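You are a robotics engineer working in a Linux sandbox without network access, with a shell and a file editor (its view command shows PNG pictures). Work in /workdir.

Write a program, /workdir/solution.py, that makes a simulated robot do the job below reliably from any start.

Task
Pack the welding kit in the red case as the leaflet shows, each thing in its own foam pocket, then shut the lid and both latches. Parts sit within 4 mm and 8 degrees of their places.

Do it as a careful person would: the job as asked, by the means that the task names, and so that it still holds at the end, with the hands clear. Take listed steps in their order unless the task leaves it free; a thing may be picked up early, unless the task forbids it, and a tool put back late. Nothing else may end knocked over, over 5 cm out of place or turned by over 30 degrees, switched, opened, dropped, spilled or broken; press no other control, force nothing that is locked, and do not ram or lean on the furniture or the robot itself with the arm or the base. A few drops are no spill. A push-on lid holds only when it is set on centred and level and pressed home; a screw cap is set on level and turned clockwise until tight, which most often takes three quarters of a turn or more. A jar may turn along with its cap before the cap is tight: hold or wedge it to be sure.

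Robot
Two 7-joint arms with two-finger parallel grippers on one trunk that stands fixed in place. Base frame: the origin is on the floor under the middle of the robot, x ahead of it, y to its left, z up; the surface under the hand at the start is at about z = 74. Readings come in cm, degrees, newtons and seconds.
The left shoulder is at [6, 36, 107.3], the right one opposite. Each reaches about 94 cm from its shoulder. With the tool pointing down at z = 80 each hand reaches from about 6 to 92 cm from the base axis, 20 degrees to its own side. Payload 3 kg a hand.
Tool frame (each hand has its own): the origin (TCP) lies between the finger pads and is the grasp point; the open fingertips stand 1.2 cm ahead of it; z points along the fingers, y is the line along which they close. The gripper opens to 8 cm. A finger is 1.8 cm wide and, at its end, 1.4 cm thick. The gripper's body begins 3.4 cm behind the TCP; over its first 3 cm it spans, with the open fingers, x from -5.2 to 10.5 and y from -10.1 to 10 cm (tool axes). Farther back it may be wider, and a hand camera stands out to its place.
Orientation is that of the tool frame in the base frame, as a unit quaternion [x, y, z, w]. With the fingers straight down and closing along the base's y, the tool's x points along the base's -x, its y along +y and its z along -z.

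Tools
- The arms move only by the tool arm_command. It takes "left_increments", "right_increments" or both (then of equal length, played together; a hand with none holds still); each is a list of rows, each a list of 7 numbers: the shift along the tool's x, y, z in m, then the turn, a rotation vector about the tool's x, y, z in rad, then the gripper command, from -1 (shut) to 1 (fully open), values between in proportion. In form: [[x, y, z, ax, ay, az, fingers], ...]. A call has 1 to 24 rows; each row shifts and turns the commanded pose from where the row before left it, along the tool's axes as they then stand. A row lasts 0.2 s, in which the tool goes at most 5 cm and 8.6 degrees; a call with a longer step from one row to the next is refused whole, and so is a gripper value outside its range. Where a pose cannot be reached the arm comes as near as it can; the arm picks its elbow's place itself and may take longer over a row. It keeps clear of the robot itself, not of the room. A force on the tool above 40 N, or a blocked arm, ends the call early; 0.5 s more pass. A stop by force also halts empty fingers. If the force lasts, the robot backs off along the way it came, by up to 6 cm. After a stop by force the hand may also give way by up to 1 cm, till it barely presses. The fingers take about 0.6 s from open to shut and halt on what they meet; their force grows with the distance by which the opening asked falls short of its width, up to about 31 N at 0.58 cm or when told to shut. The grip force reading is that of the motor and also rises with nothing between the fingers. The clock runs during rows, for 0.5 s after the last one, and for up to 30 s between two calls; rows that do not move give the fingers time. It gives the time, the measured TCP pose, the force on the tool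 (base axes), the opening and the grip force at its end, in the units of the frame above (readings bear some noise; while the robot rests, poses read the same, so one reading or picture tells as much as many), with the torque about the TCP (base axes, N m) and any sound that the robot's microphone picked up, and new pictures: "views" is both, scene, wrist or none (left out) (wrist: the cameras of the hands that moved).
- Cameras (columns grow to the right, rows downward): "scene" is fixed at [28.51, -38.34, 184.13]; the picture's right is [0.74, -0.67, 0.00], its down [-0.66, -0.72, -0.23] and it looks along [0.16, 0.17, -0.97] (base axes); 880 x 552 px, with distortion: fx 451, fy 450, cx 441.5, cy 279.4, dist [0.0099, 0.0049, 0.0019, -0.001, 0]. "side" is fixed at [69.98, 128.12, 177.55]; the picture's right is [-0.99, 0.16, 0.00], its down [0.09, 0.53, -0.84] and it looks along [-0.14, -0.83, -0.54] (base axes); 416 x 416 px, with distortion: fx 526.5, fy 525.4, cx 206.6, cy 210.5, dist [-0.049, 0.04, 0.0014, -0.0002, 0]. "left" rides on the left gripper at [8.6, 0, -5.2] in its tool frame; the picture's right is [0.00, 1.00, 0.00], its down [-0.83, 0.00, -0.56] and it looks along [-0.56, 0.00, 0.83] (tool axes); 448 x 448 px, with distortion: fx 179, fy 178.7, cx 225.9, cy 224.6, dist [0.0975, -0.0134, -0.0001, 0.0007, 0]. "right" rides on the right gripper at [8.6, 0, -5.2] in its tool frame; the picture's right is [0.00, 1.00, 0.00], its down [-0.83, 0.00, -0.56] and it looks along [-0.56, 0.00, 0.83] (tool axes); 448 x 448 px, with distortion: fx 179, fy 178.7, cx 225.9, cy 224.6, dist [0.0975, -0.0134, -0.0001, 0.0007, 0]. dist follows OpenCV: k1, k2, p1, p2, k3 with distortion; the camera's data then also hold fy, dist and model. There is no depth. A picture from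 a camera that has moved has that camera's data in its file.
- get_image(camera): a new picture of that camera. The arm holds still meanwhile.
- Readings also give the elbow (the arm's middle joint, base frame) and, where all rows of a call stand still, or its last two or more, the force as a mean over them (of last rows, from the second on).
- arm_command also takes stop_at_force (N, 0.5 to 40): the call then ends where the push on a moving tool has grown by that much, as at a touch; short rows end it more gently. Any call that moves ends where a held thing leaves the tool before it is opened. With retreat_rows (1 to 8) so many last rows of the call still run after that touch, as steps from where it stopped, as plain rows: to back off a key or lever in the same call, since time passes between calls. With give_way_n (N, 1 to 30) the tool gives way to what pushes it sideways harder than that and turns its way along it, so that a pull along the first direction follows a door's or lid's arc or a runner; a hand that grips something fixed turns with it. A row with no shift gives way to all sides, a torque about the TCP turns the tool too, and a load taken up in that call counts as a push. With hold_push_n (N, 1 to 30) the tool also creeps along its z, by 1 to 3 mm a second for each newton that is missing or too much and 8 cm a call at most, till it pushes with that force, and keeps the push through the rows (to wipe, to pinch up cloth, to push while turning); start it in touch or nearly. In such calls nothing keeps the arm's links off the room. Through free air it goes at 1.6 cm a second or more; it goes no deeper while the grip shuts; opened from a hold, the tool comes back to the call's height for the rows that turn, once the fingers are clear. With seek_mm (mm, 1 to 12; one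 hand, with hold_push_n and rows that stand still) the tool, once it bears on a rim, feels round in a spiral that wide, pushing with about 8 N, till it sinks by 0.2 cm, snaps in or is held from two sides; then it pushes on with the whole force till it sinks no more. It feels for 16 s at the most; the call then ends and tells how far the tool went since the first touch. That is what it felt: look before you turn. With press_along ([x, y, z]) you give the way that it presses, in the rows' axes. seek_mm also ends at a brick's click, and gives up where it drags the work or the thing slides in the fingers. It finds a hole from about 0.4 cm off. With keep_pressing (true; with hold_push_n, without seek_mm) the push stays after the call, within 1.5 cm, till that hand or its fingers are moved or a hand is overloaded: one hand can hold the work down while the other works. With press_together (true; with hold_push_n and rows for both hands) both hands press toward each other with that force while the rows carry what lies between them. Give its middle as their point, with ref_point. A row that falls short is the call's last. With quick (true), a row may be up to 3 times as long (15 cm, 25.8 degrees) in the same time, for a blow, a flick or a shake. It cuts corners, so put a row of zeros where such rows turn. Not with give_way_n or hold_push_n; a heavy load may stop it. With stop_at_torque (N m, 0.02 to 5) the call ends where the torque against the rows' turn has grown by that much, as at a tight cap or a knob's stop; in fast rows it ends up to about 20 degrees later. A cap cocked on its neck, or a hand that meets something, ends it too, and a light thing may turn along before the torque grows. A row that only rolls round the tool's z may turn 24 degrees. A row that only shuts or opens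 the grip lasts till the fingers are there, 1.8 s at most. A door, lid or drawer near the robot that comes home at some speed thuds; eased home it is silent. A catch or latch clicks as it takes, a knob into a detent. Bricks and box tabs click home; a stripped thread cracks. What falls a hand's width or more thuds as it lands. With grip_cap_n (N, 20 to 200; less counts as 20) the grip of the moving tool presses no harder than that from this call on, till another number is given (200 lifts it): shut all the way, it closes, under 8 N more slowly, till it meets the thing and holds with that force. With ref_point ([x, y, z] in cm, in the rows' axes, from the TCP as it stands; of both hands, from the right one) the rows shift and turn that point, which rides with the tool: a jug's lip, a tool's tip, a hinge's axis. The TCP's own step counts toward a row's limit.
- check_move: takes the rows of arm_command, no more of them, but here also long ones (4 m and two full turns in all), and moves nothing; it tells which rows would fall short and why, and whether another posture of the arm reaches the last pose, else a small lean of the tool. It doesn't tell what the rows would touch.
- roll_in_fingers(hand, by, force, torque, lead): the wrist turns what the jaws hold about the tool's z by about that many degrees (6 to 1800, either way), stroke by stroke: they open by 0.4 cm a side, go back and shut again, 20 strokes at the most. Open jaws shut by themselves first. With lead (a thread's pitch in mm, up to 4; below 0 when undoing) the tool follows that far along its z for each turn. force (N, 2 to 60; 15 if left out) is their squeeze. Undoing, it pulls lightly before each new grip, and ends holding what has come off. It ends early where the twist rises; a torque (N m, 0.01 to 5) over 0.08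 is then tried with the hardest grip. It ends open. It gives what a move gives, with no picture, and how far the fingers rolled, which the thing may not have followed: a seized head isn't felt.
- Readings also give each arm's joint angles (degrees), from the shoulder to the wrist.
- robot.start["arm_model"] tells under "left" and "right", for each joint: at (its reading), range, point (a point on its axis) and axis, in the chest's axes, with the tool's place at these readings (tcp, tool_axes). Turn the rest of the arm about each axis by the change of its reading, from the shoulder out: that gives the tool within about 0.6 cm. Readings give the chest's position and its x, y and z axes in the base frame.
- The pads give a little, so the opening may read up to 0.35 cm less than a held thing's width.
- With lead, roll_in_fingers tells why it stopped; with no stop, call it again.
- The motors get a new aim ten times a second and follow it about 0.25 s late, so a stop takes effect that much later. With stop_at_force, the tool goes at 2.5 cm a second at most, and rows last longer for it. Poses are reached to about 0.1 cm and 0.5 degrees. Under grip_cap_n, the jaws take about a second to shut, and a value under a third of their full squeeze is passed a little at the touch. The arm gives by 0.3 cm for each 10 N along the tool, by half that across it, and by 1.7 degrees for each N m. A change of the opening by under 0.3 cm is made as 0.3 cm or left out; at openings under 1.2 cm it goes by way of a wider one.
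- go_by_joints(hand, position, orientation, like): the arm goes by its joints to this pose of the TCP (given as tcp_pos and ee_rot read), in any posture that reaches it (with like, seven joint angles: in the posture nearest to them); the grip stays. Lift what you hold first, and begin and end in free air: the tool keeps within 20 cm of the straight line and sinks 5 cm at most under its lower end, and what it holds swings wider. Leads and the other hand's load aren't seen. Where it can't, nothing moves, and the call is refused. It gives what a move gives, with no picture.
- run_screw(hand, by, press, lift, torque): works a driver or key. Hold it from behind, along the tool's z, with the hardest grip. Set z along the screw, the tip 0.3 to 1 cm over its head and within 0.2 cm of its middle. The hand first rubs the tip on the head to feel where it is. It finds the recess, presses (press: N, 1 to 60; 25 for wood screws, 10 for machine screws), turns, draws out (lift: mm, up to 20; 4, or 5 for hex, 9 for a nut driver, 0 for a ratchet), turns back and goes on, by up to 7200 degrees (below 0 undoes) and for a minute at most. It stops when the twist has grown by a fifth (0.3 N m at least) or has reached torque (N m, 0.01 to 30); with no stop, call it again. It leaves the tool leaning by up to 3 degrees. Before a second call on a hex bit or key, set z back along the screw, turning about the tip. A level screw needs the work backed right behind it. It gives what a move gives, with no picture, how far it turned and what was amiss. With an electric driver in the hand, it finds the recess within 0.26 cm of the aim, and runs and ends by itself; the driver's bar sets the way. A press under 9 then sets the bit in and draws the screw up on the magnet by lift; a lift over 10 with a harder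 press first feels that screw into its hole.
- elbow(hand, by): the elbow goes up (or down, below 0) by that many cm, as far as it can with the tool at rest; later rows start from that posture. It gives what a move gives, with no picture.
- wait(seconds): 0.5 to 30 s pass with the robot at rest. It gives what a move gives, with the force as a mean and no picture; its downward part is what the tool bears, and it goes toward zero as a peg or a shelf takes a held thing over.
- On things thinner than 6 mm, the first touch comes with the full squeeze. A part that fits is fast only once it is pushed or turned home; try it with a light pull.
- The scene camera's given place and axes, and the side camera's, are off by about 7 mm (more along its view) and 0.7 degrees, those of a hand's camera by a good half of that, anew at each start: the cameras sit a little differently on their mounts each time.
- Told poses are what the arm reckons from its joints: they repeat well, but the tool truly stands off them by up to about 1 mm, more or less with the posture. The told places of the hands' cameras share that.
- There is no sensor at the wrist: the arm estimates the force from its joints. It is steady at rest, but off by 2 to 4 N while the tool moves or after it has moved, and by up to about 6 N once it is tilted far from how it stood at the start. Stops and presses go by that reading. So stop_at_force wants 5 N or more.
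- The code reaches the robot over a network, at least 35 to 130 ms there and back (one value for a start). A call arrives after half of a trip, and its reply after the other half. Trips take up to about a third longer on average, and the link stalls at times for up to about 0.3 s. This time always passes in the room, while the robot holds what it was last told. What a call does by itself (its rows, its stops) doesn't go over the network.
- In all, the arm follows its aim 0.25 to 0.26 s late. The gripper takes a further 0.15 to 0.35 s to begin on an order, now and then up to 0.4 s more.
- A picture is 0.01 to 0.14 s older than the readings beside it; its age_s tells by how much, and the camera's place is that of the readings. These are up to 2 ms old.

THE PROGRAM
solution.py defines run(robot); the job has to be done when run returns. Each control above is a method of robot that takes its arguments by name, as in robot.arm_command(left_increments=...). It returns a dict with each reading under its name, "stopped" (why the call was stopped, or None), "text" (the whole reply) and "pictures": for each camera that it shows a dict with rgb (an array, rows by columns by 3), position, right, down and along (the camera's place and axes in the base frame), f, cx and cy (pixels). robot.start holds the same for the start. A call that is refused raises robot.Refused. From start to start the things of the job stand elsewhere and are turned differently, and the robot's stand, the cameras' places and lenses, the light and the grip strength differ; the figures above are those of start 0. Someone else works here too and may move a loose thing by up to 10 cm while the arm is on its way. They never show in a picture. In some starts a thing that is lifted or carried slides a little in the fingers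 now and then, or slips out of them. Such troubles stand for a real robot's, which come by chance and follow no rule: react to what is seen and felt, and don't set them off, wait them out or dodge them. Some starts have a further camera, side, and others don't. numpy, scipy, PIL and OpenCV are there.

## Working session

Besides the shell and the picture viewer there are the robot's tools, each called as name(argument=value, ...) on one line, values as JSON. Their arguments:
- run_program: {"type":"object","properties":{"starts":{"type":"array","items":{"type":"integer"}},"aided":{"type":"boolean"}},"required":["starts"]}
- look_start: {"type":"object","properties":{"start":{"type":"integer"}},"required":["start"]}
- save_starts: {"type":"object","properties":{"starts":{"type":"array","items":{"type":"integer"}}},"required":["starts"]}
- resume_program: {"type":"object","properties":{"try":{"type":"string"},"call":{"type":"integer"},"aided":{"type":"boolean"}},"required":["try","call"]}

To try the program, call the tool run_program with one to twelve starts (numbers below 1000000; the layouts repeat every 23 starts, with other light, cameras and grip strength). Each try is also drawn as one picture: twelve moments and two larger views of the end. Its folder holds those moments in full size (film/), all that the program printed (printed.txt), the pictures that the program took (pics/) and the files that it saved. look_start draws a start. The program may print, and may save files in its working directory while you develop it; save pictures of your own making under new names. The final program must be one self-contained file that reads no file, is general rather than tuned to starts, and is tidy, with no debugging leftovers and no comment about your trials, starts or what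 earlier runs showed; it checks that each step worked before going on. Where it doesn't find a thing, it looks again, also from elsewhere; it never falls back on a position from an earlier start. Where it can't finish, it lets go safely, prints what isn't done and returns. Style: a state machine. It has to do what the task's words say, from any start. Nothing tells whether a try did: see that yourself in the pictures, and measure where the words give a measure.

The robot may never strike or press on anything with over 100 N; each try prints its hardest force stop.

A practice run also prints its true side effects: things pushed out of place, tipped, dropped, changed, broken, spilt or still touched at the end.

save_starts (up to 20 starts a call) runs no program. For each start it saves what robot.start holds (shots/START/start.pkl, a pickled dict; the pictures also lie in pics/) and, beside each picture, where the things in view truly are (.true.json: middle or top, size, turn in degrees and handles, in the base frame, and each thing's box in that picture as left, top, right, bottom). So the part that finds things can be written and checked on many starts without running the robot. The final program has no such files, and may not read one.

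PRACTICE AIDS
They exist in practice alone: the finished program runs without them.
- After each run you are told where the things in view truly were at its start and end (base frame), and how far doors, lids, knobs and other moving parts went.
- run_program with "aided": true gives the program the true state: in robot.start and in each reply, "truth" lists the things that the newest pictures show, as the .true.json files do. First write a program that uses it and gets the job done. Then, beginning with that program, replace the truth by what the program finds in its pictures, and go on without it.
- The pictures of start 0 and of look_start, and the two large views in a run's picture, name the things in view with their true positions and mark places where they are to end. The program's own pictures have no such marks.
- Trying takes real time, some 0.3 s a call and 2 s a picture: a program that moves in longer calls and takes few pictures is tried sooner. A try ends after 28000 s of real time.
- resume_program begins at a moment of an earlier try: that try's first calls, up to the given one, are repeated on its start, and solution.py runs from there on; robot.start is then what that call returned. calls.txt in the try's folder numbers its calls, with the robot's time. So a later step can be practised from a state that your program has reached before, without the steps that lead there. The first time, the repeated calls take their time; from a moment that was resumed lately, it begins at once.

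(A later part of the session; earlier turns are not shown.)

```bash
cd /workdir; cat src/d_arm.py; sed -n 245,305p runs/036_start150/debug.txt | cut -c1-220
```

```text
# ---------------------------------------------------------------------------- the arms

class Setback(Exception):
    """A step did not work out as planned."""


class NoWay(Setback):
    """No move could be planned."""


@dataclass
class Load:
    """A part in the fingers: its frame in the tool's, its width, and how well the camera saw it there."""
    kind: Kind
    pose: np.ndarray
    width: float
    agreement: float = 0.0


class Arm:
    """One arm: its readings, its kinematics with the elbow up, and its moves."""

    BODY = {side: Skin(cloud(body, 1.1), 3.5) for side, body in BODIES.items()}
    FINGER = Skin(cloud(FINGER, 0.4), 1.2)
    ELBOW_PLAY = np.array([0.5, 0.5, 1, 1, 1, 1.5, 1.5, 1.5, 1.5, 1.5, 1])
    CENTRING = np.array([0, 0, 1.0, 0, 0.15, 0, 0])
    JOINT_MARGINS = np.array([[10, -10], [8, -8], [20, -20], [30, -3], [20, -20], [8, -8], [10, -10]])

    def __init__(self, robot, side):
        self.robot, self.side = robot, side
        model = robot.start["arm_model"][side]
        chest = frame(robot.start["chest position"])
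        chest[:3, :3] = np.transpose(robot.start["chest axes"])
        self.rest_angles = np.array(model["at"], float)
        self.limits = np.array(model["range"], float) + self.JOINT_MARGINS
        self.pivots = carry(chest, model["point"])
        self.axes = unit(np.array(model["axis"]) @ chest[:3, :3].T)
        self.shoulder, self.sense = self.pivots[0], np.sign(self.axes[0, 2])
        self.column = disc(11, -35, 8).moved(frame(self.shoulder))
        self.parking = tool(self.shoulder + (32, 0, 20))
        self.sounds = ""
        self.read(robot.start)
        self.camera = inverse(self.pose) @ camera_frame(robot.start["pictures"][side])
        self.mount = np.eye(4)
        self.load = None
        self.rest_pose = self.aim = self.pose
        self.opening = min(self.width, FULL_OPENING)

    def read(self, reply):
        self.reply = reply
        self.pose = frame(reply[self.side + "_tcp_pos"],
                          Rotation.from_quat(reply[self.side + "_ee_rot"]).as_rotvec(degrees=True))
        self.width = reply[self.side + "_width"]
        self.force = np.array(reply[self.side + "_contact_force"], float)
        self.angles = np.array(reply[self.side + "_joint angles"], float)
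        self.sounds += "".join(line for line in reply["text"].splitlines() if "heard" in line)

    def make_way(self, y):
        """Moves the parking place out on the arm's own side, if it lies within 27 cm of that y."""
        side = np.sign(self.shoulder[1])
        out = max(0.0, 27 - side * (self.shoulder[1] - y))
        self.parking = tool(self.shoulder + (32 - 0.4 * out, side * out, 20))

    @property
    def holds_load(self):
        return self.width > self.load.width - min(0.8, 0.6 * self.load.width)

    # Kinematics

    def chain(self, angles):
        """The joints' points and axes and the tool's pose, for each row of joint angles."""
        motion = np.tile(np.eye(4), (len(angles), 1, 1))
        pivots, axes = [], []
        for pivot, axis, change in zip(self.pivots, self.axes, np.radians(angles - self.rest_angles).T):
            pivots.append(motion[:, :3, :3] @ pivot + motion[:, :3, 3])
            axes.append(motion[:, :3, :3] @ axis)
            step = np.tile(np.eye(4), (len(angles), 1, 1))
            step[:, :3, :3] = Rotation.from_rotvec(change[:, None] * axis).as_matrix()
            step[:, :3, 3] = pivot - step[:, :3, :3] @ pivot
            motion = motion @ step
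        return np.stack(pivots, 1), np.stack(axes, 1), motion @ self.rest_pose

    def slopes(self, angles):
        """The tool's pose, and how each joint shifts it (in units of 30 cm) and turns it."""
        pivots, axes, poses = self.chain(angles)
        return poses, np.concatenate([np.cross(axes, poses[:, None, :3, 3] - pivots) / 30, axes], 2)

    def postures(self, poses, excess=0.0):
        """The joint angles for each pose, and whether they are well in range, or at most so many degrees out."""
        poses = np.array(poses)
        wrists = poses[:, :3, 3] - 21 * poses[:, :3, 2] - self.shoulder
        yaw = np.degrees(np.arctan2(-poses[:, 0, 1] - poses[:, 1, 0], poses[:, 1, 1] - poses[:, 0, 0]))
        middle, angles = self.limits[6].mean(), np.tile([0.0, 0, 0, 125, 0, 55, 0], (len(poses), 1))
        angles[:, 0] = self.sense * bearing(wrists.T)
        angles[:, 6] = self.sense * (bearing(wrists.T) - yaw)
        for pull in np.geomspace(0.3, 3e-4, 14):
            reached, slopes = self.slopes(angles)
            twist = Rotation.from_matrix(poses[:, :3, :3] @ reached[:, :3, :3].transpose(0, 2, 1)).as_rotvec()
            miss = np.c_[(poses - reached)[:, :3, 3] / 30, twist]
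            change = np.linalg.solve(slopes @ slopes.transpose(0, 2, 1) + pull * np.diag(self.CENTRING + 0.02),
                                     slopes @ miss[..., None] - pull * (self.CENTRING * np.radians(angles))[..., None])
            angles += np.degrees(np.clip(change[..., 0], -0.5, 0.5))
        angles[:, 6] = middle + (angles[:, 6] - middle + 180) % 360 - 180
        return angles, self.in_range(angles, excess) & (np.abs(miss).max(1) < 0.002)

    def in_range(self, angles, excess=0.0):
        return ((angles >= self.limits[:, 0] - excess) & (angles <= self.limits[:, 1] + excess)).all(1)

    def links(self, angles):
        """Balls that cover the links: their middles for each row of joint angles, and their radii."""
        pivots, axes, _ = self.chain(angles)
        wrist, inward, back = pivots[:, 5], axes[:, 5] * self.sense, unit(pivots[:, 3] - pivots[:, 5])
        back = axes[:, 4] * np.sign((axes[:, 4] * back).sum(1, keepdims=True))
        balls = [(wrist + along * back + aside * inward, radius) for along, aside, radius in (
            (0, 1, 5.5), (0, 7.5, 5.8), (7, 7.5, 5.5), (14, 5, 6.5), (21, 1.5, 7), (29, 0, 7), (36, 0, 7.5))]
        balls += [(pivots[:, 3] + aside * axes[:, 3], 7.5) for aside in (-5, 5)]
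        balls += [(pivots[:, 2], 7.5), ((pivots[:, 2] + pivots[:, 0]) / 2, 7)]
        return np.stack([middle for middle, _ in balls], 1), np.array([radius for _, radius in balls])

    @classmethod
    def hand_room(cls, side, poses, solids, opening, load=None, enough=1.5):
        """How much room the hand of a side has to spare at each pose; below zero if it touches."""
        aside = np.zeros_like(poses)
        aside[:, :3, 3] = poses[:, :3, 1] * np.reshape(opening, (-1, 1)) / 2
        skins = [(poses, cls.BODY[side], 0.3), (poses + aside, cls.FINGER, 0), ((poses - aside) @ spin(z=180), cls.FINGER, 0)]
        spare = np.full(len(poses), float(enough))
        for at, skin, pad in skins + ([(poses @ load.pose, load.kind.skin, 0)] if load else []):
            free = spare > -0.5
            spare[free] = np.minimum(spare[free], skin.clearance(solids, at[free], enough + pad) - pad)
        return spare

    def link_room(self, angles, solids):
        middles, radii = self.links(angles)
        return (distance(solids, middles) - radii - self.ELBOW_PLAY).min(1)

    def room_in(self, angles, solids, opening, load=None, enough=1.5):
        """How much room the whole arm has to spare in each posture."""
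        return np.minimum(self.link_room(angles, solids),
                          self.hand_room(self.side, self.chain(angles)[2], solids + [self.column], opening, load, enough))

    def room(self, poses, solids, opening, load=None, enough=1.5):
        """How much room the whole arm has to spare at each pose; below zero where it cannot reach."""
        poses = np.reshape(poses, (-1, 4, 4))
        spare = self.hand_room(self.side, poses, solids + [self.column], opening, load, enough)
        free = spare > -0.3
        if free.any():
            angles, reachable = self.postures(poses[free])
            spare[free] = np.where(reachable, np.minimum(spare[free], self.link_room(angles, solids)), -1)
        return spare

    def solids(self, pose=None):
        """The arm as an obstacle, where it is or with its tool at a pose."""
        angles = self.angles[None] if pose is None else self.postures([pose])[0]
        (middles,), radii = self.links(angles)
        balls = [*zip(middles, radii), *((self.shoulder + aside * self.chain(angles)[1][0, 1], 7.7) for aside in (-6, 6))]
        hand = BODIES[self.side] + fingers(self.width)
        hand += moved(self.load.pose, self.load.kind.solids) if self.load else []
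        return (moved(self.pose if pose is None else pose, hand) + [self.column]
                + [disc(radius + 1, -radius, radius).moved(frame(middle)) for middle, radius in balls])

    # Moves

    def command(self, rows, **options):
        self.read(self.robot.arm_command(**{self.side + "_increments": rows}, **options))
        return self.reply["stopped"]

    def row(self, step=np.eye(4)):
        return [*map(float, step[:3, 3] / 100), *map(float, np.radians(turn_of(step))),
                float(np.clip(2 * self.opening / FULL_OPENING - 1, -1, 1))]

    def travel(self, *goals, step=2.0, turn=4.0, **options):
        """Goes straight through the poses, in rows of at most step and turn. Tells whether it was stopped."""
        poses = [self.aim]
        for goal in goals:
            start, change = poses[-1], inverse(poses[-1]) @ goal
            count = max(1, int(np.ceil(max(np.divide(apart(start, goal), (step, turn))) - 1e-6)))
            poses += [start @ frame(change[:3, 3] * share, turn_of(change) * share)
                      for share in np.arange(1, count + 1) / count]
        rows = [self.row(inverse(a) @ b) for a, b in zip(poses, poses[1:])]
        for first in range(0, len(rows), 24):
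            if self.command(rows[first:first + 24], **options):
                self.aim = self.pose
                return True
        self.aim = poses[-1]
        return False

    def move(self, *goals, **options):
        """Goes straight through the poses, where nothing should be in the way."""
        self.travel(*goals, **options)
        self.check_arrival()

    def glide(self, pose, angles):
        """Goes slowly, in rows, along the way that the joints would take to a pose in a posture."""
        self.move(*self.chain(np.linspace(self.angles, angles, 5))[2][1:-1], pose, step=1.6, turn=5)

    def swing(self, pose, angles):
        """Goes to a pose in a posture: by the joints, unless there is a load or the robot refuses that."""
        if self.load:
            self.glide(pose, angles)
            if np.abs(self.angles - angles).max() < 4:
                return
        try:
            self.read(self.robot.go_by_joints(hand=self.side, position=pose[:3, 3].tolist(), like=angles.tolist(),
                                              orientation=Rotation.from_matrix(pose[:3, :3]).as_quat().tolist()))
            self.aim = pose
        except self.robot.Refused:
            self.glide(pose, angles)
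        self.check_arrival()

    def check_arrival(self):
        far, angle = apart(self.pose, self.aim)
        if self.load and not self.holds_load:
            raise Setback(f"the {self.load.kind.name} has slipped out of the fingers")
        if self.reply["stopped"] or far > 1.0 or angle > 4:
            self.aim = self.pose
            raise Setback(f"the {self.side} arm did not get through ({self.reply['stopped'] or 'out of reach'})")

    def grip(self, opening, squeeze=200):
        self.opening = float(np.clip(opening, 0, FULL_OPENING))
        self.command([self.row()] * 4, grip_cap_n=squeeze)

    def release(self, gap):
        self.grip(self.load.width + gap + 0.2)
        self.load = None

    def lay_down(self):
        """Lowers the load onto whatever is under it and lets go."""
        self.travel(shift(z=BENCH_HEIGHT - self.aim[2, 3]) @ self.aim, step=0.3, stop_at_force=6)
        self.release(0.8)
        self.move(shift(z=5) @ self.aim, step=1)

    def look(self):
        self.command([self.row()], views="wrist")
        return View(self.reply["pictures"][self.side], self)
[1187s cpu109 call601] RECOVER 
   #119 case 1.00 n189 d[ 0.01  0.05 -0.  ] r[ 0.  -0.   0.5] z76.18 t0
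[1202s cpu109 call609] CHOOSE 
[1202s cpu109 call609] TRACE 
   #127 guess 0.77 n250 d[-1.12 -0.25 -0.86] r[-107.4  143.5   -1.3] z76.14 t179
   #127 traced 0.83 n448 d[-1.07 -0.25 -3.04] r[-1.3 -0.9 73.5] z73.96 t1
[1255s cpu130 call630] CHOOSE woodenblo(-11,39,0) key(22,-36,-15) standfoot(15,36,73)
[1255s cpu131 call630] INSPECT stand foot [15.5 36.2] left yaw73 slant0 skew0 open3.2 lid105.0 direct 
   #128 inspect 1.00 n49 d[-0.03 -0.03 -0.  ] r[-0.   0.  -0.1] z74.00 t0
[1274s cpu131 call633] PICK stand foot [15.4 36.2] left yaw73 slant0 skew0 open3.2 lid105.0 direct 
   #129 hover 0.96 n113 d[ 0.01  0.01 -0.  ] r[-0.   0.   0.1] z74.00 t0
   #129 last 0.95 n64 d[ 0.02  0.04 -0.  ] r[-0.  0. -0.] z73.99 t0
   #130 load 0.93 n43 d[ 0.01 -0.    0.01] r[ 0.   0.  -0.1]
[1285s cpu131 call640] INSERT 
   #131 load 0.61 n43 d[-0. -0. -0.] r[ 0. -0.  0.]
   #131 load 0.95 n44 d[ 0.06  0.   -0.19] r[-0.   0.2  0.3]
[1316s cpu131 call659] INSERT 
   #132 load 0.95 n44 d[ 0.  0. -0.] r[-0. -0. -0.]
   #132 case 1.00 n84 d[-0.02 -0.02  0.03] r[-0.   0.  -0.4] z76.21 t0
      call664 arm_command [] stopped in row 12 (left hand): the force on the tool changed by as much as was asked; the commanded pose now lies on the row's line, as far along as the tool got
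   down d[ 0.02 -0.06  0.8 ] r[ 0.  -0.2 -0.2] F[ 0.8  1.  -2.1] w1.96 q[ 58.  37.   1. 110.  -1.  32. -31.] (True, 0.3)
   #133 load 0.85 n44 d[0.   0.   0.01] r[-0.  0. -0.]
   #133 case 1.00 n82 d[-0.02  0.    0.02] r[-0.   0.   0.1] z76.23 t0
      call670 arm_command [] stopped in row 12 (left hand): the force on the tool changed by as much as was asked; the commanded pose now lies on the row's line, as far along as the tool got
   down d[-0.02  0.04  0.64] r[0.  0.3 0.1] F[-0.4 -0.2 -0.2] w1.96 q[ 58.  37.   2. 110.  -1.  32. -30.] (True, 0.3)
      call673 arm_command [] stopped in row 6 (left hand): the force on the tool changed by as much as was asked; the commanded pose now lies on the row's line, as far along as the tool got
   down d[0.12 0.03 1.12] r[-0.1  0.2  0.1] F[-0.5  0.8 -0.1] w1.96 q[ 57.  37.   2. 111.  -1.  33. -30.] (True, 0.3)
      call676 arm_command [] stopped in row 12 (left hand): the force on the tool changed by as much as was asked; the commanded pose now lies on the row's line, as far along as the tool got
   down d[0.04 0.06 0.62] r[ 0.3 -0.1  0.1] F[-0.3  1.5 -1.3] w1.96 q[ 58.  37.   1. 110.  -2.  32. -30.] (True, 0.3)
      call679 arm_command [] stopped in row 3 (left hand): the force on the tool changed by as much as was asked; the commanded pose now lies on the row's line, as far along as the tool got
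   down d[-0.12  0.17  1.1 ] r[-0.4 -0.1  0.1] F[ 0.5  1.6 -2.2] w1.96 q[ 57.  36.   2. 112.  -2.  32. -30.] (True, 0.3)
      call682 arm_command [] stopped in row 12 (left hand): the force on the tool changed by as much as was asked; the commanded pose now lies on the row's line, as far along as the tool got
   down d[-0.07 -0.09  0.59] r[ 0.4 -0.1  0.1] F[-0.6  1.7 -0.4] w1.96 q[ 58.  37.   2. 110.  -2.  32. -29.] (True, 0.3)
      call685 arm_command [] stopped in row 11 (left hand): the force on the tool changed by as much as was asked; the commanded pose now lies on the row's line, as far along as the tool got
   down d[-0.01 -0.01  0.64] r[-0.2 -0.1  0.1] F[-1.1  0.2 -1.2] w1.96 q[ 57.  37.   2. 111.  -2.  32. -30.] (True, 0.3)
      call688 arm_command [] stopped in row 10 (left hand): the force on the tool changed by as much as was asked; the commanded pose now lies on the row's line, as far along as the tool got
   down d[ 0.01 -0.14  0.61] r[0.1 0.3 0.1] F[-0.6  1.  -0.3] w1.96 q[ 57.  37.   2. 110.  -2.  32. -30.] (True, 0.3)
      call691 arm_command [] stopped in row 7 (left hand): the force on the tool changed by as much as was asked; the commanded pose now lies on the row's line, as far along as the tool got
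   down d[0.25 0.02 1.06] r[-0.6 -0.1 -0.3] F[-0.4  0.8 -1.5] w1.96 q[ 57.  37.   2. 111.  -2.  32. -30.] (True, 0.3)
      call694 arm_command [] stopped in row 7 (left hand): the force on the tool changed by as much as was asked; the commanded pose now lies on the row's line, as far along as the tool got
   down d[0.15 0.16 1.05] r[ 0.1 -0.3 -0.1] F[-0.1  0.9 -1.3] w1.96 q[ 57.  36.   2. 111.  -2.  32. -30.] (True, 0.3)
      call697 arm_command [] stopped in row 12 (left hand): the force on the tool changed by as much as was asked; the commanded pose now lies on the row's line, as far along as the tool got
   down d[-0.04  0.13  0.67] r[ 0.5  0.1 -0.1] F[ 0.3  1.4 -0.4] w1.96 q[ 57.  37.   2. 110.  -2.  33. -30.] (True, 0.3)
      call700 arm_command [] stopped in row 12 (left hand): the force on the tool changed by as much as was asked; the commanded pose now lies on the row's line, as far along as the tool got
   down d[-0.07  0.18  0.64] r[0.2 0.1 0.4] F[ 0.4  1.4 -0.6] w1.96 q[ 57.  37.   2. 111.  -2.  32. -29.] (True, 0.3)
      call703 arm_command [] stopped in row 8 (left hand): the force on the tool changed by as much as was asked; the commanded pose now lies on the row's line, as far along as the tool got
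   down d[-0.27  0.06  1.04] r[-0.2  0.3 -0.1] F[ 1.   1.2 -2.7] w1.96 q[ 56.  36.   3. 111.  -2.  32. -30.] (True, 0.3)
      call706 arm_command [] stopped in row 8 (left hand): the force on the tool changed by as much as was asked; the commanded pose now lies on the row's line, as far along as the tool got
   down d[-0.13 -0.29  0.99] r[-0.3  0.1 -0.3] F[ 0.1  1.5 -1.6] w1.96 q[ 57.  37.   3. 110.  -2.  32. -30.] (True, 0.3)
      call709 arm_command [] stopped in row 11 (left hand): the force on the tool changed by as much as was asked; the commanded pose now lies on the row's line, as far along as the tool got
   down d[ 0.02 -0.11  0.69] r[ 0.  -0.2  0.2] F[-0.7  0.1 -0.1] w1.96 q[ 57.  37.   2. 110.  -3.  32. -29.] (True, 0.3)
      call712 arm_command [] stopped in row 7 (left hand): the force on the tool changed by as much as was asked; the commanded pose now lies on the row's line, as far along as the tool got
   down d[ 0.1  -0.25  1.  ] r[-0.1 -0.1  0.2] F[-0.1  1.  -1.9] w1.96 q[ 56.  37.   3. 110.  -3.  32. -29.] (True, 0.3)
INSERT: the stand foot does not go in
[1397s cpu132 call714] SET_DOWN 
   #134 load 0.83 n44 d[0.   0.01 0.  ] r[-0.  0. -0.]
      call726 arm_command [] stopped in row 13 (left hand): the force on the tool changed by as much as was asked; the commanded pose now lies on the row's line, as far along as the tool got
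   set d[ 0.06 -0.01  0.05] r[ 0.  -0.1 -0.1] F[-0.5  1.3  0.7] w1.96 q[65. 72. -1. 47.  0. 61. 64.] ()
[1424s cpu133 call728] CHOOSE woodenblo(-11,39,0) key(22,-36,-15) standfoot(-6,-26,0)
[1424s cpu133 call728] INSPECT stand foot [ -6. -26.] right yaw0 slant0 skew0 open3.2 lid105.0 direct 
   #135 inspect 0.97 n42 d[ 0.05 -0.04 -0.  ] r[-0.  0. -0.] z74.00 t0
```

```bash
cd /workdir; cat src/f_plan.py
```

```text
# ---------------------------------------------------------------------------- planning

TILTS = (0, -8, 8, -15, 15, -22, 22, -28, 28, -34, 34, -40, 40, 46, 52, 58)
BODY_CORNERS, FINGER_CORNERS = cloud(BODIES["right"], 20), cloud(fingers(0), 20)


@dataclass(eq=False)
class Grasp:
    """The tool's frame in a part's, before the fingers close and after. A plain one is fit for packing."""
    before: np.ndarray
    after: np.ndarray
    width: float
    span: float
    cost: float = 0.0
    lift: float = 0.5
    rise: float = 4.5
    flat: float = 0.0
    plain: bool = True

    def load(self, kind):
        return Load(kind, inverse(self.after), self.width)

    def way(self, pose):
        """The poses by which the tool leaves a part at a pose: up, then back along itself or flatter."""
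        at = pose @ self.before
        lifted = shift(z=self.lift) @ at
        return [at, lifted, shift(*(-self.flat * unit(at[:2, 2]))) @ lifted @ shift(z=self.rise / at[2, 2])]


@lru_cache(None)
def tilted_tool(tilt, sink):
    """A tilted tool with its tips at height 0, centred on their lowest stretch; and how long that is."""
    pad = np.array([(x, 0, z) for x in np.linspace(-0.9, 0.9, 19) for z in np.linspace(-1.2, FINGERTIP, 25)])
    tilted = tool((0, 0, 0)) @ spin(y=tilt)
    x, _, z = carry(tilted, pad).T
    sunk = x[z < z.min() + sink]
    return shift(-(sunk.min() + sunk.max()) / 2, 0, -z.min()) @ tilted, np.ptp(sunk)


def askew(width, sunk, skew):
    """How wide a bar is between pads so long that close askew on it."""
    return (width + sunk * abs(np.sin(np.radians(skew)))) / np.cos(np.radians(skew))


@lru_cache(None)
def grasps(kind):
    """All the ways to take a part of this kind, the best first."""
    result = []
    for grip, tilt in itertools.product(kind.grips, TILTS):
        tilted, sunk = tilted_tool(tilt, min(1.3, kind.height - grip.at[2]))
        variants = ([(0, 0, 0)] + [(skew, 0, 0) for skew in grip.skews] + [(0, lean, 0) for lean in grip.leans]
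                    + [(0, 0, offset) for offset in grip.offsets])
        for skew, lean, offset in variants:
            span = askew(grip.width, sunk, skew)
            rise = max(0.0, (span / 2 + 2) * abs(np.sin(np.radians(lean))) + 0.2 - grip.at[2])
            cost = (0.08 * (abs(tilt) + abs(skew)) + 0.3 * abs(lean) + 6 * abs(offset) + 0.6 * np.hypot(*grip.at[:2])
                    + 3 * max(0.0, grip.at[2] + 1.2 - kind.height))
            for yaw in grip.yaws if span + 0.6 < FULL_OPENING else ():
                before, after = (frame(np.add(grip.at, (0, 0, rise)), (0, 0, yaw + off))
                                 @ frame((offset, 0, 0), (lean, 0, 0)) @ tilted for off in (skew, 0))
                if not skew or distance(kind.solids, carry(before, cloud(fingers(span + 0.6), 0.5))).min() > 0.05:
                    grasp = Grasp(before, after, grip.width, span, cost + 3 * bool(yaw % 15), 1.6 if skew else 0.5,
                                  plain=abs(tilt) <= 28 and not (skew or lean or offset or yaw % 15))
                    result += [grasp] + [replace(grasp, cost=grasp.cost + 1, rise=2.3 - grasp.lift, flat=flat, plain=False)
                                         for flat in (0, 2.5) if tilt >= 15]
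    return sorted(result, key=lambda grasp: grasp.cost)


@lru_cache(None)
def presses(kind):
    """All the ways to press on a part of this kind with the shut fingers."""
    result = []
    for top, yaw, tilt in itertools.product(kind.tops, range(0, 360, 15), (0, 15, 28, 40, 46, 52)):
        pose = frame(np.subtract(top, (0, 0, 0.2)), (0, 0, yaw)) @ tilted_tool(tilt, 0.05)[0]
        result.append(Grasp(pose, pose, 0, 0, 0.08 * tilt + 0.4 * np.hypot(*top[:2]), 0.8, 0.2, tilt / 25, False))
    return result


def rests(load):
    """The ways to set a load down, the best first: a cost, how many regrasps follow, and its direction that is up."""
    kind = load.kind
    sways = [sway for sway in (0, -7, 7, -14, 14, -20, 20) if abs(sway) <= kind.sway]
    ups = np.vstack([kind.ups @ (spin(y=sway) @ load.pose)[:3, :3].T for sway in sways])
    lowest = np.minimum((BODY_CORNERS @ ups.T).min(0) - 0.3, (FINGER_CORNERS @ ups.T).min(0))
    clear = (lowest > (carry(load.pose, kind.shell) @ ups.T).min(0) + 0.1) & (ups[:, 2] < -0.47) & (np.abs(ups[:, 1]) < 0.3)
    ways = [(25 * regrasps + 0.4 * abs(sway), regrasps, up) for (sway, regrasps), up
            in zip(itertools.product(sways, (0, 1, 1, 2, 2, 2)), ups @ load.pose[:3, :3])]
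    return sorted(itertools.compress(ways, clear), key=lambda way: way[0])


def tumbled_grasps(kind, pose, most=2, skews=(0,)):
    """The ways to take a part that lies in any way, after which at most so many regrasps stand it up."""
    result = []
    for core in moved(pose, kind.cores):
        shell = core.shell(0.3)
        for (normal, section), sink, skew in itertools.product(core.sections(), (1.2, 0.8, 0.5, 0.3), skews):
            rise, tips = np.degrees(np.arcsin(np.clip(normal[2], -1, 1))), section[:, 2].max() - sink
            middle = section[section[:, 2] > tips].mean(0)
            for lean in {0, int(np.clip(rise, -12, 12))} if abs(rise) < (8 if skew else 20 if core.round else 46) else ():
                square = frame(middle, (0, 0, bearing(normal) - 90)) @ spin(x=lean)
                across = turned(square, (0, 0, skew))
                aligned = frame(middle, turn_between(normal, across[:3, 1])) @ shift(*-middle) @ pose
                if not kind.repeat:
                    by_ends = abs(normal @ pose[:3, 2]) > 0.5
                    aligned = aligned @ spin(z=bearing(aligned[2]) if by_ends else bearing(normal @ pose[:3, :3]) - 90)
                cost = (0.25 * abs(rise - lean) + 0.3 * abs(lean) + 0.15 * abs(skew) + 5 * (1.2 - sink)
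                        + 0.6 * np.linalg.norm(middle - carry(pose, kind.middle)))
                for tilt, offset in [*zip(TILTS, itertools.repeat(0)), *itertools.product((0, -15, 15, 28), (-0.55, 0.55))]:
                    tilted, sunk = tilted_tool(tilt, sink)
                    at = across @ shift(offset, 0, tips - middle[2]) @ tilted
                    span = askew(np.ptp(shell @ square[:3, 1]), sunk, skew)
                    if span + 0.6 < FULL_OPENING and not (skew and offset):
                        result.append(Grasp(inverse(pose) @ at, inverse(aligned) @ at, np.ptp(shell @ normal), span,
                                            cost + 0.08 * abs(tilt) + 6 * abs(offset), 1.8, plain=False))
    rooms = Arm.hand_room("right", np.array([grasp.before for grasp in result]), kind.solids,
                          [grasp.span + 0.6 for grasp in result])
    ways = [(grasp, rests(grasp.load(kind))) for grasp in itertools.compress(result, rooms > 0.05)]
    return sorted((replace(grasp, cost=grasp.cost + rest[0][0]) for grasp, rest in ways if rest and rest[0][1] <= most),
                  key=lambda grasp: grasp.cost)


def grasps_of(part, skews=(0,)):
    return tumbled_grasps(part.kind, part.pose, 2, skews) if part.fallen else grasps(part.kind)


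def plain_grasps(kind):
    return [grasp for grasp in grasps(kind) if grasp.plain]


def held(load):
    """The grasp in which a load is."""
    return Grasp(inverse(load.pose), inverse(load.pose), load.width, load.width)


@dataclass(frozen=True)
class LidHold:
    """An arm holds the lid by a latch's lip, with a tilt that changes from low to open.

    The flap folds as the lid is raised and unfolds as it is lowered, so that it twists less in the fingers.
    """
    arm: Arm
    latch: float
    tilts: tuple
    low: float
    FOLD, UPRIGHT = 35, 12

    def pose(self, case, angle, fold=0.0):
        at = carry(lid_frame(angle) @ flap_frame(self.latch, fold), (-3.7, 0, -0.7))
        return case @ tool(at) @ spin(y=np.interp(angle, (self.low + 30, LID_OPEN), self.tilts))

    def swing(self, start, end, fold, step=2.5):
        """The lid's angles and the flap's folds on the way from start to end."""
        angles = np.linspace(start, end, int(abs(end - start) / step) + 2)
        return list(zip(angles, np.clip(fold + angles - start, 0, self.FOLD)))

    def unfolding(self, case):
        """The poses through which the shut fingertips stand the open lid's flap upright."""
        hinge = (lid_frame(LID_OPEN) @ flap_frame(self.latch, 0))[:3, 3]
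        arc = [carry(spin(y=angle), (-4.4, 0, 0)) - (0, 0, 1) for angle in np.linspace(10, 83, 8)]
        return [case @ tool(hinge + corner) @ spin(y=self.tilts[1]) @ shift(0.9, 0, -FINGERTIP)
                for corner in [(-5.2, 0, 7), (-5.2, 0, 0), *arc, (-3, 0, 7)]]

    @property
    def firm(self):
        return abs(self.arm.width - 3.0) < 0.4


@dataclass
class Pick:
    """A planned pick. With a pull, the shut fingers only press on the part and draw it that far."""
    arm: Arm
    part: Part
    grasp: Grasp
    opening: float
    hold: LidHold = None
    direct: bool = False
    pull: np.ndarray = None


class Router:
    """Finds the postures through which an arm can swing, as it is now, without touching."""

    LEVERS = np.array([1.1, 1.1, 0.9, 0.8, 0.35, 0.35, 0.18])
    WANTED, LEAST = 0.9, 0.45

    def __init__(self, arm, solids, hazard, chance):
        self.arm, self.solids, self.hazard, self.chance = arm, solids, hazard, chance

    def room(self, angles, enough=1.2):
        arm = self.arm
        return arm.room_in(np.array(angles), self.solids, max(arm.opening, arm.width), arm.load, enough)

    def lengths(self, a, b):
        return np.linalg.norm((a - b) * self.LEVERS, axis=-1)

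    def route(self, goal):
        """The stops on the way to the goal, as poses and postures."""
        (end,), (reachable,) = self.arm.postures([goal])
        reachable = reachable and self.room([end])[0] > -0.1
        path = reachable and self.connect(self.arm.angles, end)
        for height in (11, 24) if self.arm.load else (24,):
            if reachable and not path:
                out, back = self.escape(self.arm.angles, height), self.escape(end, height)
                middle = self.connect(out[-1], back[-1])
                path = middle and self.shorten(out[:-1] + middle + back[-2::-1])
        if not path:
            raise NoWay(f"the {self.arm.side} arm has no clear way")
        legs = [np.abs(b - a).max() / 25 if self.arm.load else self.lengths(a, b) / 45 for a, b in zip(path, path[1:])]
        stops = np.vstack([np.linspace(a, b, 2 + int(count))[1:] for a, b, count in zip(path, path[1:], legs)])
        return list(zip([*self.arm.chain(stops)[2][:-1], goal], stops))

    def clear(self, a, b, rooms, wanted):
        """Whether a leg keeps the wanted room, or near its ends about the rooms that they have."""
        gone = np.linspace(0, self.lengths(a, b), 3 + int(self.lengths(a, b) / 1.2))
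        needed = [np.maximum(room - 0.15, np.minimum(0.1, room - 0.15 + 0.1 * way))
                  for room, way in zip(rooms, (gone, gone[::-1]))]
        return (self.room(np.linspace(a, b, len(gone))) >= np.minimum(wanted, np.min(needed, 0))).all()

    def vias(self, ends):
        """Poses above and behind the ends of a way and, for a load, on the level round about."""
        vias = [pose @ shift(z=-back) for pose in ends for back in (7, 15)]
        vias += [shift(*(-back * unit(pose[:2, 2])), up) @ pose for pose in ends for back, up in ((4, 0), (8, 2), (14, 7))]
        for pose, facing, up, back in itertools.product(ends, ends, (4, 10, 20), (0, 14)):
            vias.append(shift(*(pose[:3, 3] - facing[:3, 3] + (-back, 0, up))) @ facing)
        if self.arm.load:
            start, end = (ends @ self.arm.load.pose)[:, :3, 3]
            spots = plane_points(shift(*end[:2]), *[np.arange(-64, 65, 8)] * 2, max(start[2], end[2])).reshape(-1, 3)
            detours = cdist(spots, [start, end]).sum(1) - np.linalg.norm(end - start)
            for spot in spots[(detours < 22) & (self.hazard(spots) < 2)]:
                vias += [shift(*(spot - start)) @ ends[0], shift(*(spot - end)) @ ends[1]]
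        return vias

    def costs(self, nodes):
        """The cost of each leg: its length and, for a load, the harm that a fall on it would do."""
        costs = self.lengths(nodes[:, None], nodes) + 4
        if self.arm.load:
            a, b = np.triu_indices(len(nodes), 1)
            ways = np.linspace(nodes[a], nodes[b], 6).reshape(-1, 7)
            places = (self.arm.chain(ways)[2] @ self.arm.load.pose)[:, :3, 3].reshape(6, -1, 3)
            harm = self.hazard((places[1:] + places[:-1]) / 2) * np.linalg.norm(np.diff(places, axis=0), axis=-1)
            costs[a, b] = costs[b, a] = costs[a, b] + harm.sum(0)
        return costs

    def connect(self, start, end):
        """The cheapest clear path from one posture to another; legs are checked as they are needed."""
        angles, reachable = self.arm.postures(self.vias(self.arm.chain(np.array([start, end]))[2]))
        nodes = np.vstack([start, end, angles[reachable & (self.room(angles) > 0.5)]])
        rooms, costs, checked = self.room(nodes), self.costs(nodes), set()
        for _ in range(150 + len(nodes)):
            before, path = dijkstra(costs, indices=1, return_predecessors=True)[1], [0]
            if before[0] < 0:
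                break
            while path[-1] != 1:
                path.append(before[path[-1]])
            for a, b in set(zip(path, path[1:])) - checked:
                if not self.clear(nodes[a], nodes[b], rooms[[a, b]], self.WANTED):
                    costs[a, b] = costs[b, a] = 0
                    break
                checked.add((a, b))
            else:
                return list(nodes[path])
        return None

    def random_steps(self, angles):
        """For each posture a short step of the joints that shifts and turns the tool about a few axes."""
        shape = (len(angles), 6)
        twists = self.chance.uniform(-1, 1, shape) * (self.chance.random(shape) < 0.55) * (3.5, 3.5, 3.5, 6, 6, 10)
        return (twists[:, None] @ np.linalg.pinv(self.arm.slopes(angles)[1], 0.02))[:, 0]

    def escape(self, start, height):
        """Short steps from a posture out into the open: through roomy ones, upward, and away from those tried."""
        arm = self.arm
        nodes, parents, rooms, tried = start[None], [0], self.room([start]), np.zeros((0, 7))
        heights, crowding = arm.chain(nodes)[2][:, 2, 3], np.zeros(1)

        def nearness(a, b):
            return np.exp(-(self.lengths(a[:, None], b) / 3) ** 2).sum(1)

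        for _ in range(300):
            order = np.argsort(0.12 * crowding - np.minimum(rooms, 1.4) - 0.2 * heights)
            if heights[order[0]] > max(heights[0] + height / 3, BENCH_HEIGHT + height) and rooms[order[0]] > 1.3:
                break
            sources = np.resize(order[:3], 45)
            steps = self.random_steps(nodes[sources])
            ends, halfway = nodes[sources] + steps, nodes[sources] + steps / 2
            found = self.room(np.vstack([ends, halfway]), 1.4).reshape(2, -1).min(0)
            good = (found > np.minimum(self.LEAST, rooms[sources] - 0.01)) & arm.in_range(ends, 3)
< truncated lines 290-388 >
...gs[untried], enough=0.3)
                costs[untried] = np.where(rooms > margin / 2, 4 * height + 5 * (0.3 - rooms), np.inf)
                heights[untried] = height
                untried &= np.isinf(costs)
        costs += self.jitter(len(seats)) + [0.004 * apart(seat, tool(seat[:3, 3]))[1] for seat in seats]
        return [(costs[row].min(), shift(z=heights[row][costs[row].argmin()]) @ turns[costs[row].argmin()])
                for row in same.reshape(len(options), -1)]

    def pickups(self, arm, kind, options, pose, solids):
        """For each grasp: the cost of taking a part at a pose with it, and how wide to open for that."""
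        ways = np.array([grasp.way(pose) for grasp in options])
        ways = np.concatenate([ways, (ways[:, 1:2] + ways[:, 2:]) / 2], 1)
        spans, margins = np.array([(grasp.span, 0.1 if grasp.plain else 0.03) for grasp in options]).T
        costs, openings = np.full(len(ways), np.inf), np.zeros(len(ways))
        free = np.clip(kind.skin.clearance(solids, pose[None], 1)[0] - 0.05, -0.3, 0.2)
        needed = (-np.inf if has_fallen(pose) else free, free, free, free)
        for play in (1.2, 0.6):
            chosen = np.flatnonzero(np.isinf(costs) & (spans + play <= FULL_OPENING))
            least = np.full(len(ways), 0.4)
            for stage, extra in enumerate((0, 0, 0.5, 0)):
                rooms = arm.room(ways[chosen, stage], solids, spans[chosen] + play, enough=0.4 + extra)
                carried = ways[chosen, stage] @ np.reshape([inverse(options[k].after) for k in chosen], (-1, 4, 4))
                least[chosen] = np.minimum(least[chosen], rooms - extra)
                chosen = chosen[(rooms > margins[chosen]) & (kind.skin.clearance(solids, carried, 0.3) > needed[stage])]
            costs[chosen] = [options[k].cost + 8 * (0.4 - least[k]) + 2 * (1.2 - play) for k in chosen]
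            openings[chosen] = spans[chosen] + play
        for k in np.flatnonzero(np.isfinite(costs)):
            at = ways[k, 0]
            costs[k] += 0.004 * apart(at, tool(at[:3, 3]))[1] + 0.04 * np.linalg.norm(at[:3, 3] - arm.shoulder)
        return costs + self.jitter(len(ways)), openings

    def picks(self, part, options, holds, pose=None):
        """The ways to take a part with these grasps while the lid is held so, each with its cost."""
        result = []
        for hold in filter(None, holds) if self.scene.behind_lid(part) else holds:
            for arm in [self.other(hold.arm)] if hold else self.arms:
                solids, enough = self.obstacles(arm, hold, part), len(result) + 30
                for batch in (options[first:first + 800] for first in range(0, len(options), 800)):
                    if len(result) < enough:
                        costs, openings = self.pickups(arm, part.kind, batch, part.pose if pose is None else pose, solids)
                        result += [(costs[k], Pick(arm, part, batch[k], openings[k], hold))
                                   for k in np.flatnonzero(np.isfinite(costs))]
        return sorted(result, key=lambda way: way[0])

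    def direct_pick(self, part, pocket):
        """The best pick after which the part can go straight into its pocket."""
        ways, totals = self.picks(part, plain_grasps(part.kind), [None]), []
        for arm in self.arms:
            own = [(cost, pick) for cost, pick in ways if pick.arm is arm]
            if own:
                packings = self.insertions(arm, [pick.grasp for _, pick in own], pocket)
                totals += [(cost + more, pick) for (cost, pick), (more, _) in zip(own, packings) if np.isfinite(more)]
        return replace(min(totals, key=lambda way: way[0])[1], direct=True) if totals else None

    def holds(self, hold):
        """The lid as it is now, left open, and held by any other arm."""
        others = [other for other in self.lid_holds() if not hold or other.arm is not hold.arm]
        return [hold] + [None] * bool(hold) + others

    def staged_pick(self, part, holds, skews=(0,)):
        """The best pick after which the part can be set down where it is easy to take."""
        ways = self.picks(part, grasps_of(part, skews), holds)
        ways.sort(key=lambda way: way[0] + 3 * (way[1].hold is not holds[0]))
        for _, pick in ways[:3] + ways[3::len(ways) // 4 + 1]:
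            if self.resting_place(pick.arm, pick.grasp.load(part.kind), part.pose, pick.hold, part) is not None:
                return pick
        return None

    def pull(self, part, holds):
        """The shortest way to draw a part along the bench to where it can be picked."""
        kind = part.kind
        starts = self.picks(part, presses(kind), holds) if kind.tops else []
        options = list({pick.grasp: None for _, pick in starts})
        around = self.scene.fixtures(LID_OPEN)[1:] + self.scene.things(part)
        for length in (4, 7, 10) if starts else ():
            ways = []
            for yaw in kind.pulls:
                step = (part.pose @ spin(z=yaw))[:3, 0] * length
                poses = np.array([shift(*step * share) @ part.pose for share in np.linspace(0, 1, length + 1)])
                rooms = kind.skin.clearance(around, poses, 0.5)
                if rooms.min() > rooms[0] - 0.1 and self.scene.on_bench(poses[-1]):
                    ends = {(pick.arm, pick.hold, pick.grasp): cost for cost, pick in self.picks(part, options, holds, poses[-1])}
                    drags = [(cost + ends[pick.arm, pick.hold, pick.grasp], pick) for cost, pick in starts
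                             if (pick.arm, pick.hold, pick.grasp) in ends]
                    after = drags and self.picks(part, grasps(kind), holds, poses[-1])
                    if len(after) > 3:
                        cost, pick = min(drags, key=lambda way: way[0])
                        ways.append((cost + 2 * after[3][0], replace(pick, opening=0, pull=step)))
            if ways:
                return min(ways, key=lambda way: way[0])[1]
        return None

    def pick(self, part, pocket, hold=None):
        """The best way to get a part: straight into its pocket, else by a resting place, else by a pull."""
        if part.fallen:
            return self.staged_pick(part, self.holds(hold)) or self.staged_pick(part, self.holds(hold), (-35, -20, 20, 35))
        return (self.direct_pick(part, pocket) or self.staged_pick(part, self.holds(hold))
                or self.pull(part, self.holds(hold)))

    def fetch(self, hold):
        """While the lid is held low: a pick of any part that cannot be taken with the lid open."""
        parts = [part for part in self.scene.loose if part.kind.grips and not part.staged
                 and carry(inverse(self.scene.case), part.pose[:3, 3])[0] > HINGE[0]]
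        parts.sort(key=lambda part: (not part.views, KIT.index(part.kind)))
        return next(filter(None, (self.staged_pick(part, [hold]) for part in parts
                                  if not self.picks(part, grasps_of(part), [None]))), None)

    def clear_up(self, part, hold):
        """A pick that takes a near neighbour of a part away."""
        gaps = {other: distance(other.solids, carry(part.pose, part.kind.shell)).min()
                for other in self.scene.loose if other is not part and other.kind.grips}
        near = sorted((other for other in gaps if gaps[other] < 5), key=gaps.get)
        return next(filter(None, (self.staged_pick(other, self.holds(hold)) for other in near)), None)

    def spots(self, arm, load, up, near, hold=None, without=None):
        """Frames on the bench in which the load can be let go with its direction up turned up, the best first."""
        scene, kind = self.scene, load.kind
        spots = plane_points(scene.bench, np.arange(-18, 25, 2.0), np.arange(-42, 48, 2.0), -FOAM_HEIGHT).reshape(-1, 3)
        things = scene.fixtures(LID_OPEN)[1:] + scene.things(without)
        spots = spots[distance(things, spots + (0, 0, 1.5)) > 3]
        turns = np.array([spin(z=yaw) @ kind.laid(np.eye(4), up) for yaw in range(0, 360, 15 if kind.repeat else 45)])
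        poses = (np.array([shift(x, y) for x, y, _ in spots]).reshape(-1, 1, 4, 4) @ turns).reshape(-1, 4, 4)
        bounds = moved(scene.bench, [box(-40, -20.6, -60, 150, -5, 5), box(10, 48, -27, 27, -5, 5), box(-40, 48, 46, 90, -5, 5)])
        rooms = Skin(cloud(kind.solids, 1.5), 3).clearance(things + bounds, poses, 4 if up[2] > 0.99 else 7)
        costs = (0.04 * np.linalg.norm((poses - near)[:, :3, 3], axis=1) - rooms + self.jitter(len(poses))
                 + 0.2 * np.maximum(carry(inverse(scene.bench), poses[:, :3, 3])[:, 0] - 13, 0))
        poses = poses[[k for k in np.argsort(costs) if rooms[k] > 1.0]]
        solids = self.obstacles(arm, hold, without)
        for first in range(0, len(poses), 200):
            batch = poses[first:first + 200]
            batch = batch[arm.room(batch @ inverse(load.pose), solids, load.width + 1.2) > 0.1]
            yield from (pose for pose in batch[::len(batch) // 5 + 1]
                        if np.isfinite(self.pickups(arm, kind, [held(load)], pose, solids)[0][0]))

    def resting_place(self, arm, load, near, hold=None, without=None):
        """A frame in which the load can be let go, to be packed from there or else turned further upright."""
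        kind, later = load.kind, self.scene.fixtures(LID_OPEN) + self.scene.things(without)
        for _, regrasps, up in rests(load)[:1]:
            if regrasps:
                next_grasps = dict.fromkeys(self.arms, tumbled_grasps(
                    kind, kind.settled(kind.laid(np.eye(4), up)), regrasps - 1)[:100])
            else:
                pocket, options = next(pocket for pocket in self.scene.empty_pockets() if pocket.kind is kind), plain_grasps(kind)
                next_grasps = {hand: [grasp for grasp, (cost, _) in zip(options, self.insertions(hand, options, pocket, 0.12, without))
                                      if np.isfinite(cost)] for hand in self.arms}
            for pose in self.spots(arm, load, up, near, hold, without):
                if any(np.isfinite(self.pickups(hand, kind, choice, kind.settled(pose), later)[0]).sum() > 1
                       for hand, choice in next_grasps.items() if choice):
                    return pose
        return None

    def any_place(self, arm):
        """A frame in which an arm can let go of its load, whatever is to follow."""
        for _, _, up in rests(arm.load):
            for pose in self.spots(arm, arm.load, up, arm.pose):
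                return pose
        raise NoWay(f"there is no place to set the {arm.load.kind.name} down")

    def lid_holds(self, lows=(12, 20, 30)):
        """For each arm that can, its best way of taking the lid down to one of these angles."""
        scene, holds = self.scene, []
        for arm in self.arms:
            choices = itertools.product(lows, LATCHES, (0, -15, 15, 30), (-10, -25, -40, -55))
            others = scene.things() + self.other(arm).solids(self.other(arm).parking)
            for low, latch, *tilts in sorted(choices, key=lambda c: (
                    2 * c[0] - 1.5 * c[1] * np.sign(arm.shoulder[1]) + 0.4 * abs(c[2]) + 0.2 * abs(c[3]))):
                hold = LidHold(arm, latch, tuple(tilts), low)
                stages = hold.swing(LID_OPEN, low, 0, 25) + hold.swing(low, LID_OPEN, 0, 25)[1:]
                poses = [hold.pose(scene.case, *stage) for stage in stages]
                around = [poses[end] @ shift(z=-4) for end in (0, -1)] + (hold.unfolding(scene.case) if low else [])
                if arm.postures(poses + around)[1].all() and all(
                        arm.room(pose, scene.fixtures(angle, []) + others, 5)[0] > 0.3
                        for pose, (angle, _) in zip(poses, stages)):
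                    holds.append(hold)
                    break
        return holds

    def shutting_hold(self):
        holds = self.lid_holds((0,))
        if not holds:
            raise NoWay("no arm can take the lid all the way down")
        return holds[int(self.whim) % len(holds)]

    def touch(self, pocket):
        """An arm, a pose and an opening with which the fingertips rest on top of a packed part, if there are any."""
        kind, seat = pocket.kind, level(self.scene.case, FOAM_TOP) @ self.scene.packed[pocket]
        grip = kind.grips[0]
        top, opening = kind.tops[0] if kind.tops else (0, 0, kind.height), max(0.0, grip.width - 2)
        poses = np.array([seat @ frame(top, (0, 0, yaw)) @ tilted_tool(tilt, 0.05)[0]
                          for tilt in TILTS[:9] for yaw in grip.yaws])
        ways = []
        for arm in self.arms:
            solids = self.obstacles(arm, None, pocket)
            good = np.all([arm.room(shift(z=up) @ poses, solids, opening) > 0.05 for up in (0, 4)], axis=0)
            ways += [(slant(pose) + 0.1 * apart(pose, arm.aim)[0], arm, pose) for pose in poses[good]]
        return (*min(ways, key=lambda way: way[0])[1:], opening) if ways else None

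    def latch_push(self, latch):
        """An arm and the poses through which its shut fingertips fold a latch down.

        The fingers lean back as they must. Near its shoulder an arm also leans them aside and bends its elbow fully.
        """
        corners = np.array([(x, y, FINGERTIP) for x in (-0.9, 0.9) for y in (-1.4, 1.4)])
        angles, leans = np.array([-50, *range(-10, 91, 10)]), np.array([-15, -9, -4, 3, 10, 18, 26, 34])

        def pose(angle, hand):
            tips = carry(hand, corners)
            lead = tips @ (1, 0, -1)
            point = np.add((-12.9, latch, 3.1), carry(spin(y=-angle), (-2.8, 0, 0.15)))
            return self.scene.case @ shift(*(point - tips[lead > lead.max() - 0.1].mean(0))) @ hand

        for aside, excess in ((0, 0), (14, 0), (21, 0), (27, 0), (27, 2.5), (27, 4), (21, 6)):
            ways = []
            for arm, yaw, side in itertools.product(self.arms, (0, 180, -15, 15, 165, 195), {aside, -aside}):
                hand = tool((0, 0, 0), yaw, (side, 0, 0))
                poses = np.array([pose(angle, spin(y=lean) @ hand) for angle in angles for lean in leans])
                solids = self.scene.fixtures(0, []) + self.other(arm).solids(self.other(arm).parking)
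                postures, good = arm.postures(poses, excess * (np.arange(len(poses)) >= len(leans))[:, None])
                good = (good & (arm.room_in(postures, solids, 0) > 0.05)).reshape(-1, len(leans)) & (leans < 87 - angles[:, None])
                chosen = good.argmax(1) + len(leans) * np.arange(len(angles))
                if good.any(1).all() and np.abs(np.diff(postures[chosen], axis=0)).max() < 45:
                    cost = leans[good.argmax(1)].max() + abs((yaw + 90) % 180 - 90) + 0.01 * yaw + 9 * self.jitter(1)[0]
                    ways.append((cost, arm, list(poses[chosen])))
            if ways:
                return min(ways, key=lambda way: way[0])[1:]
        raise NoWay("no arm reaches the latch")
```

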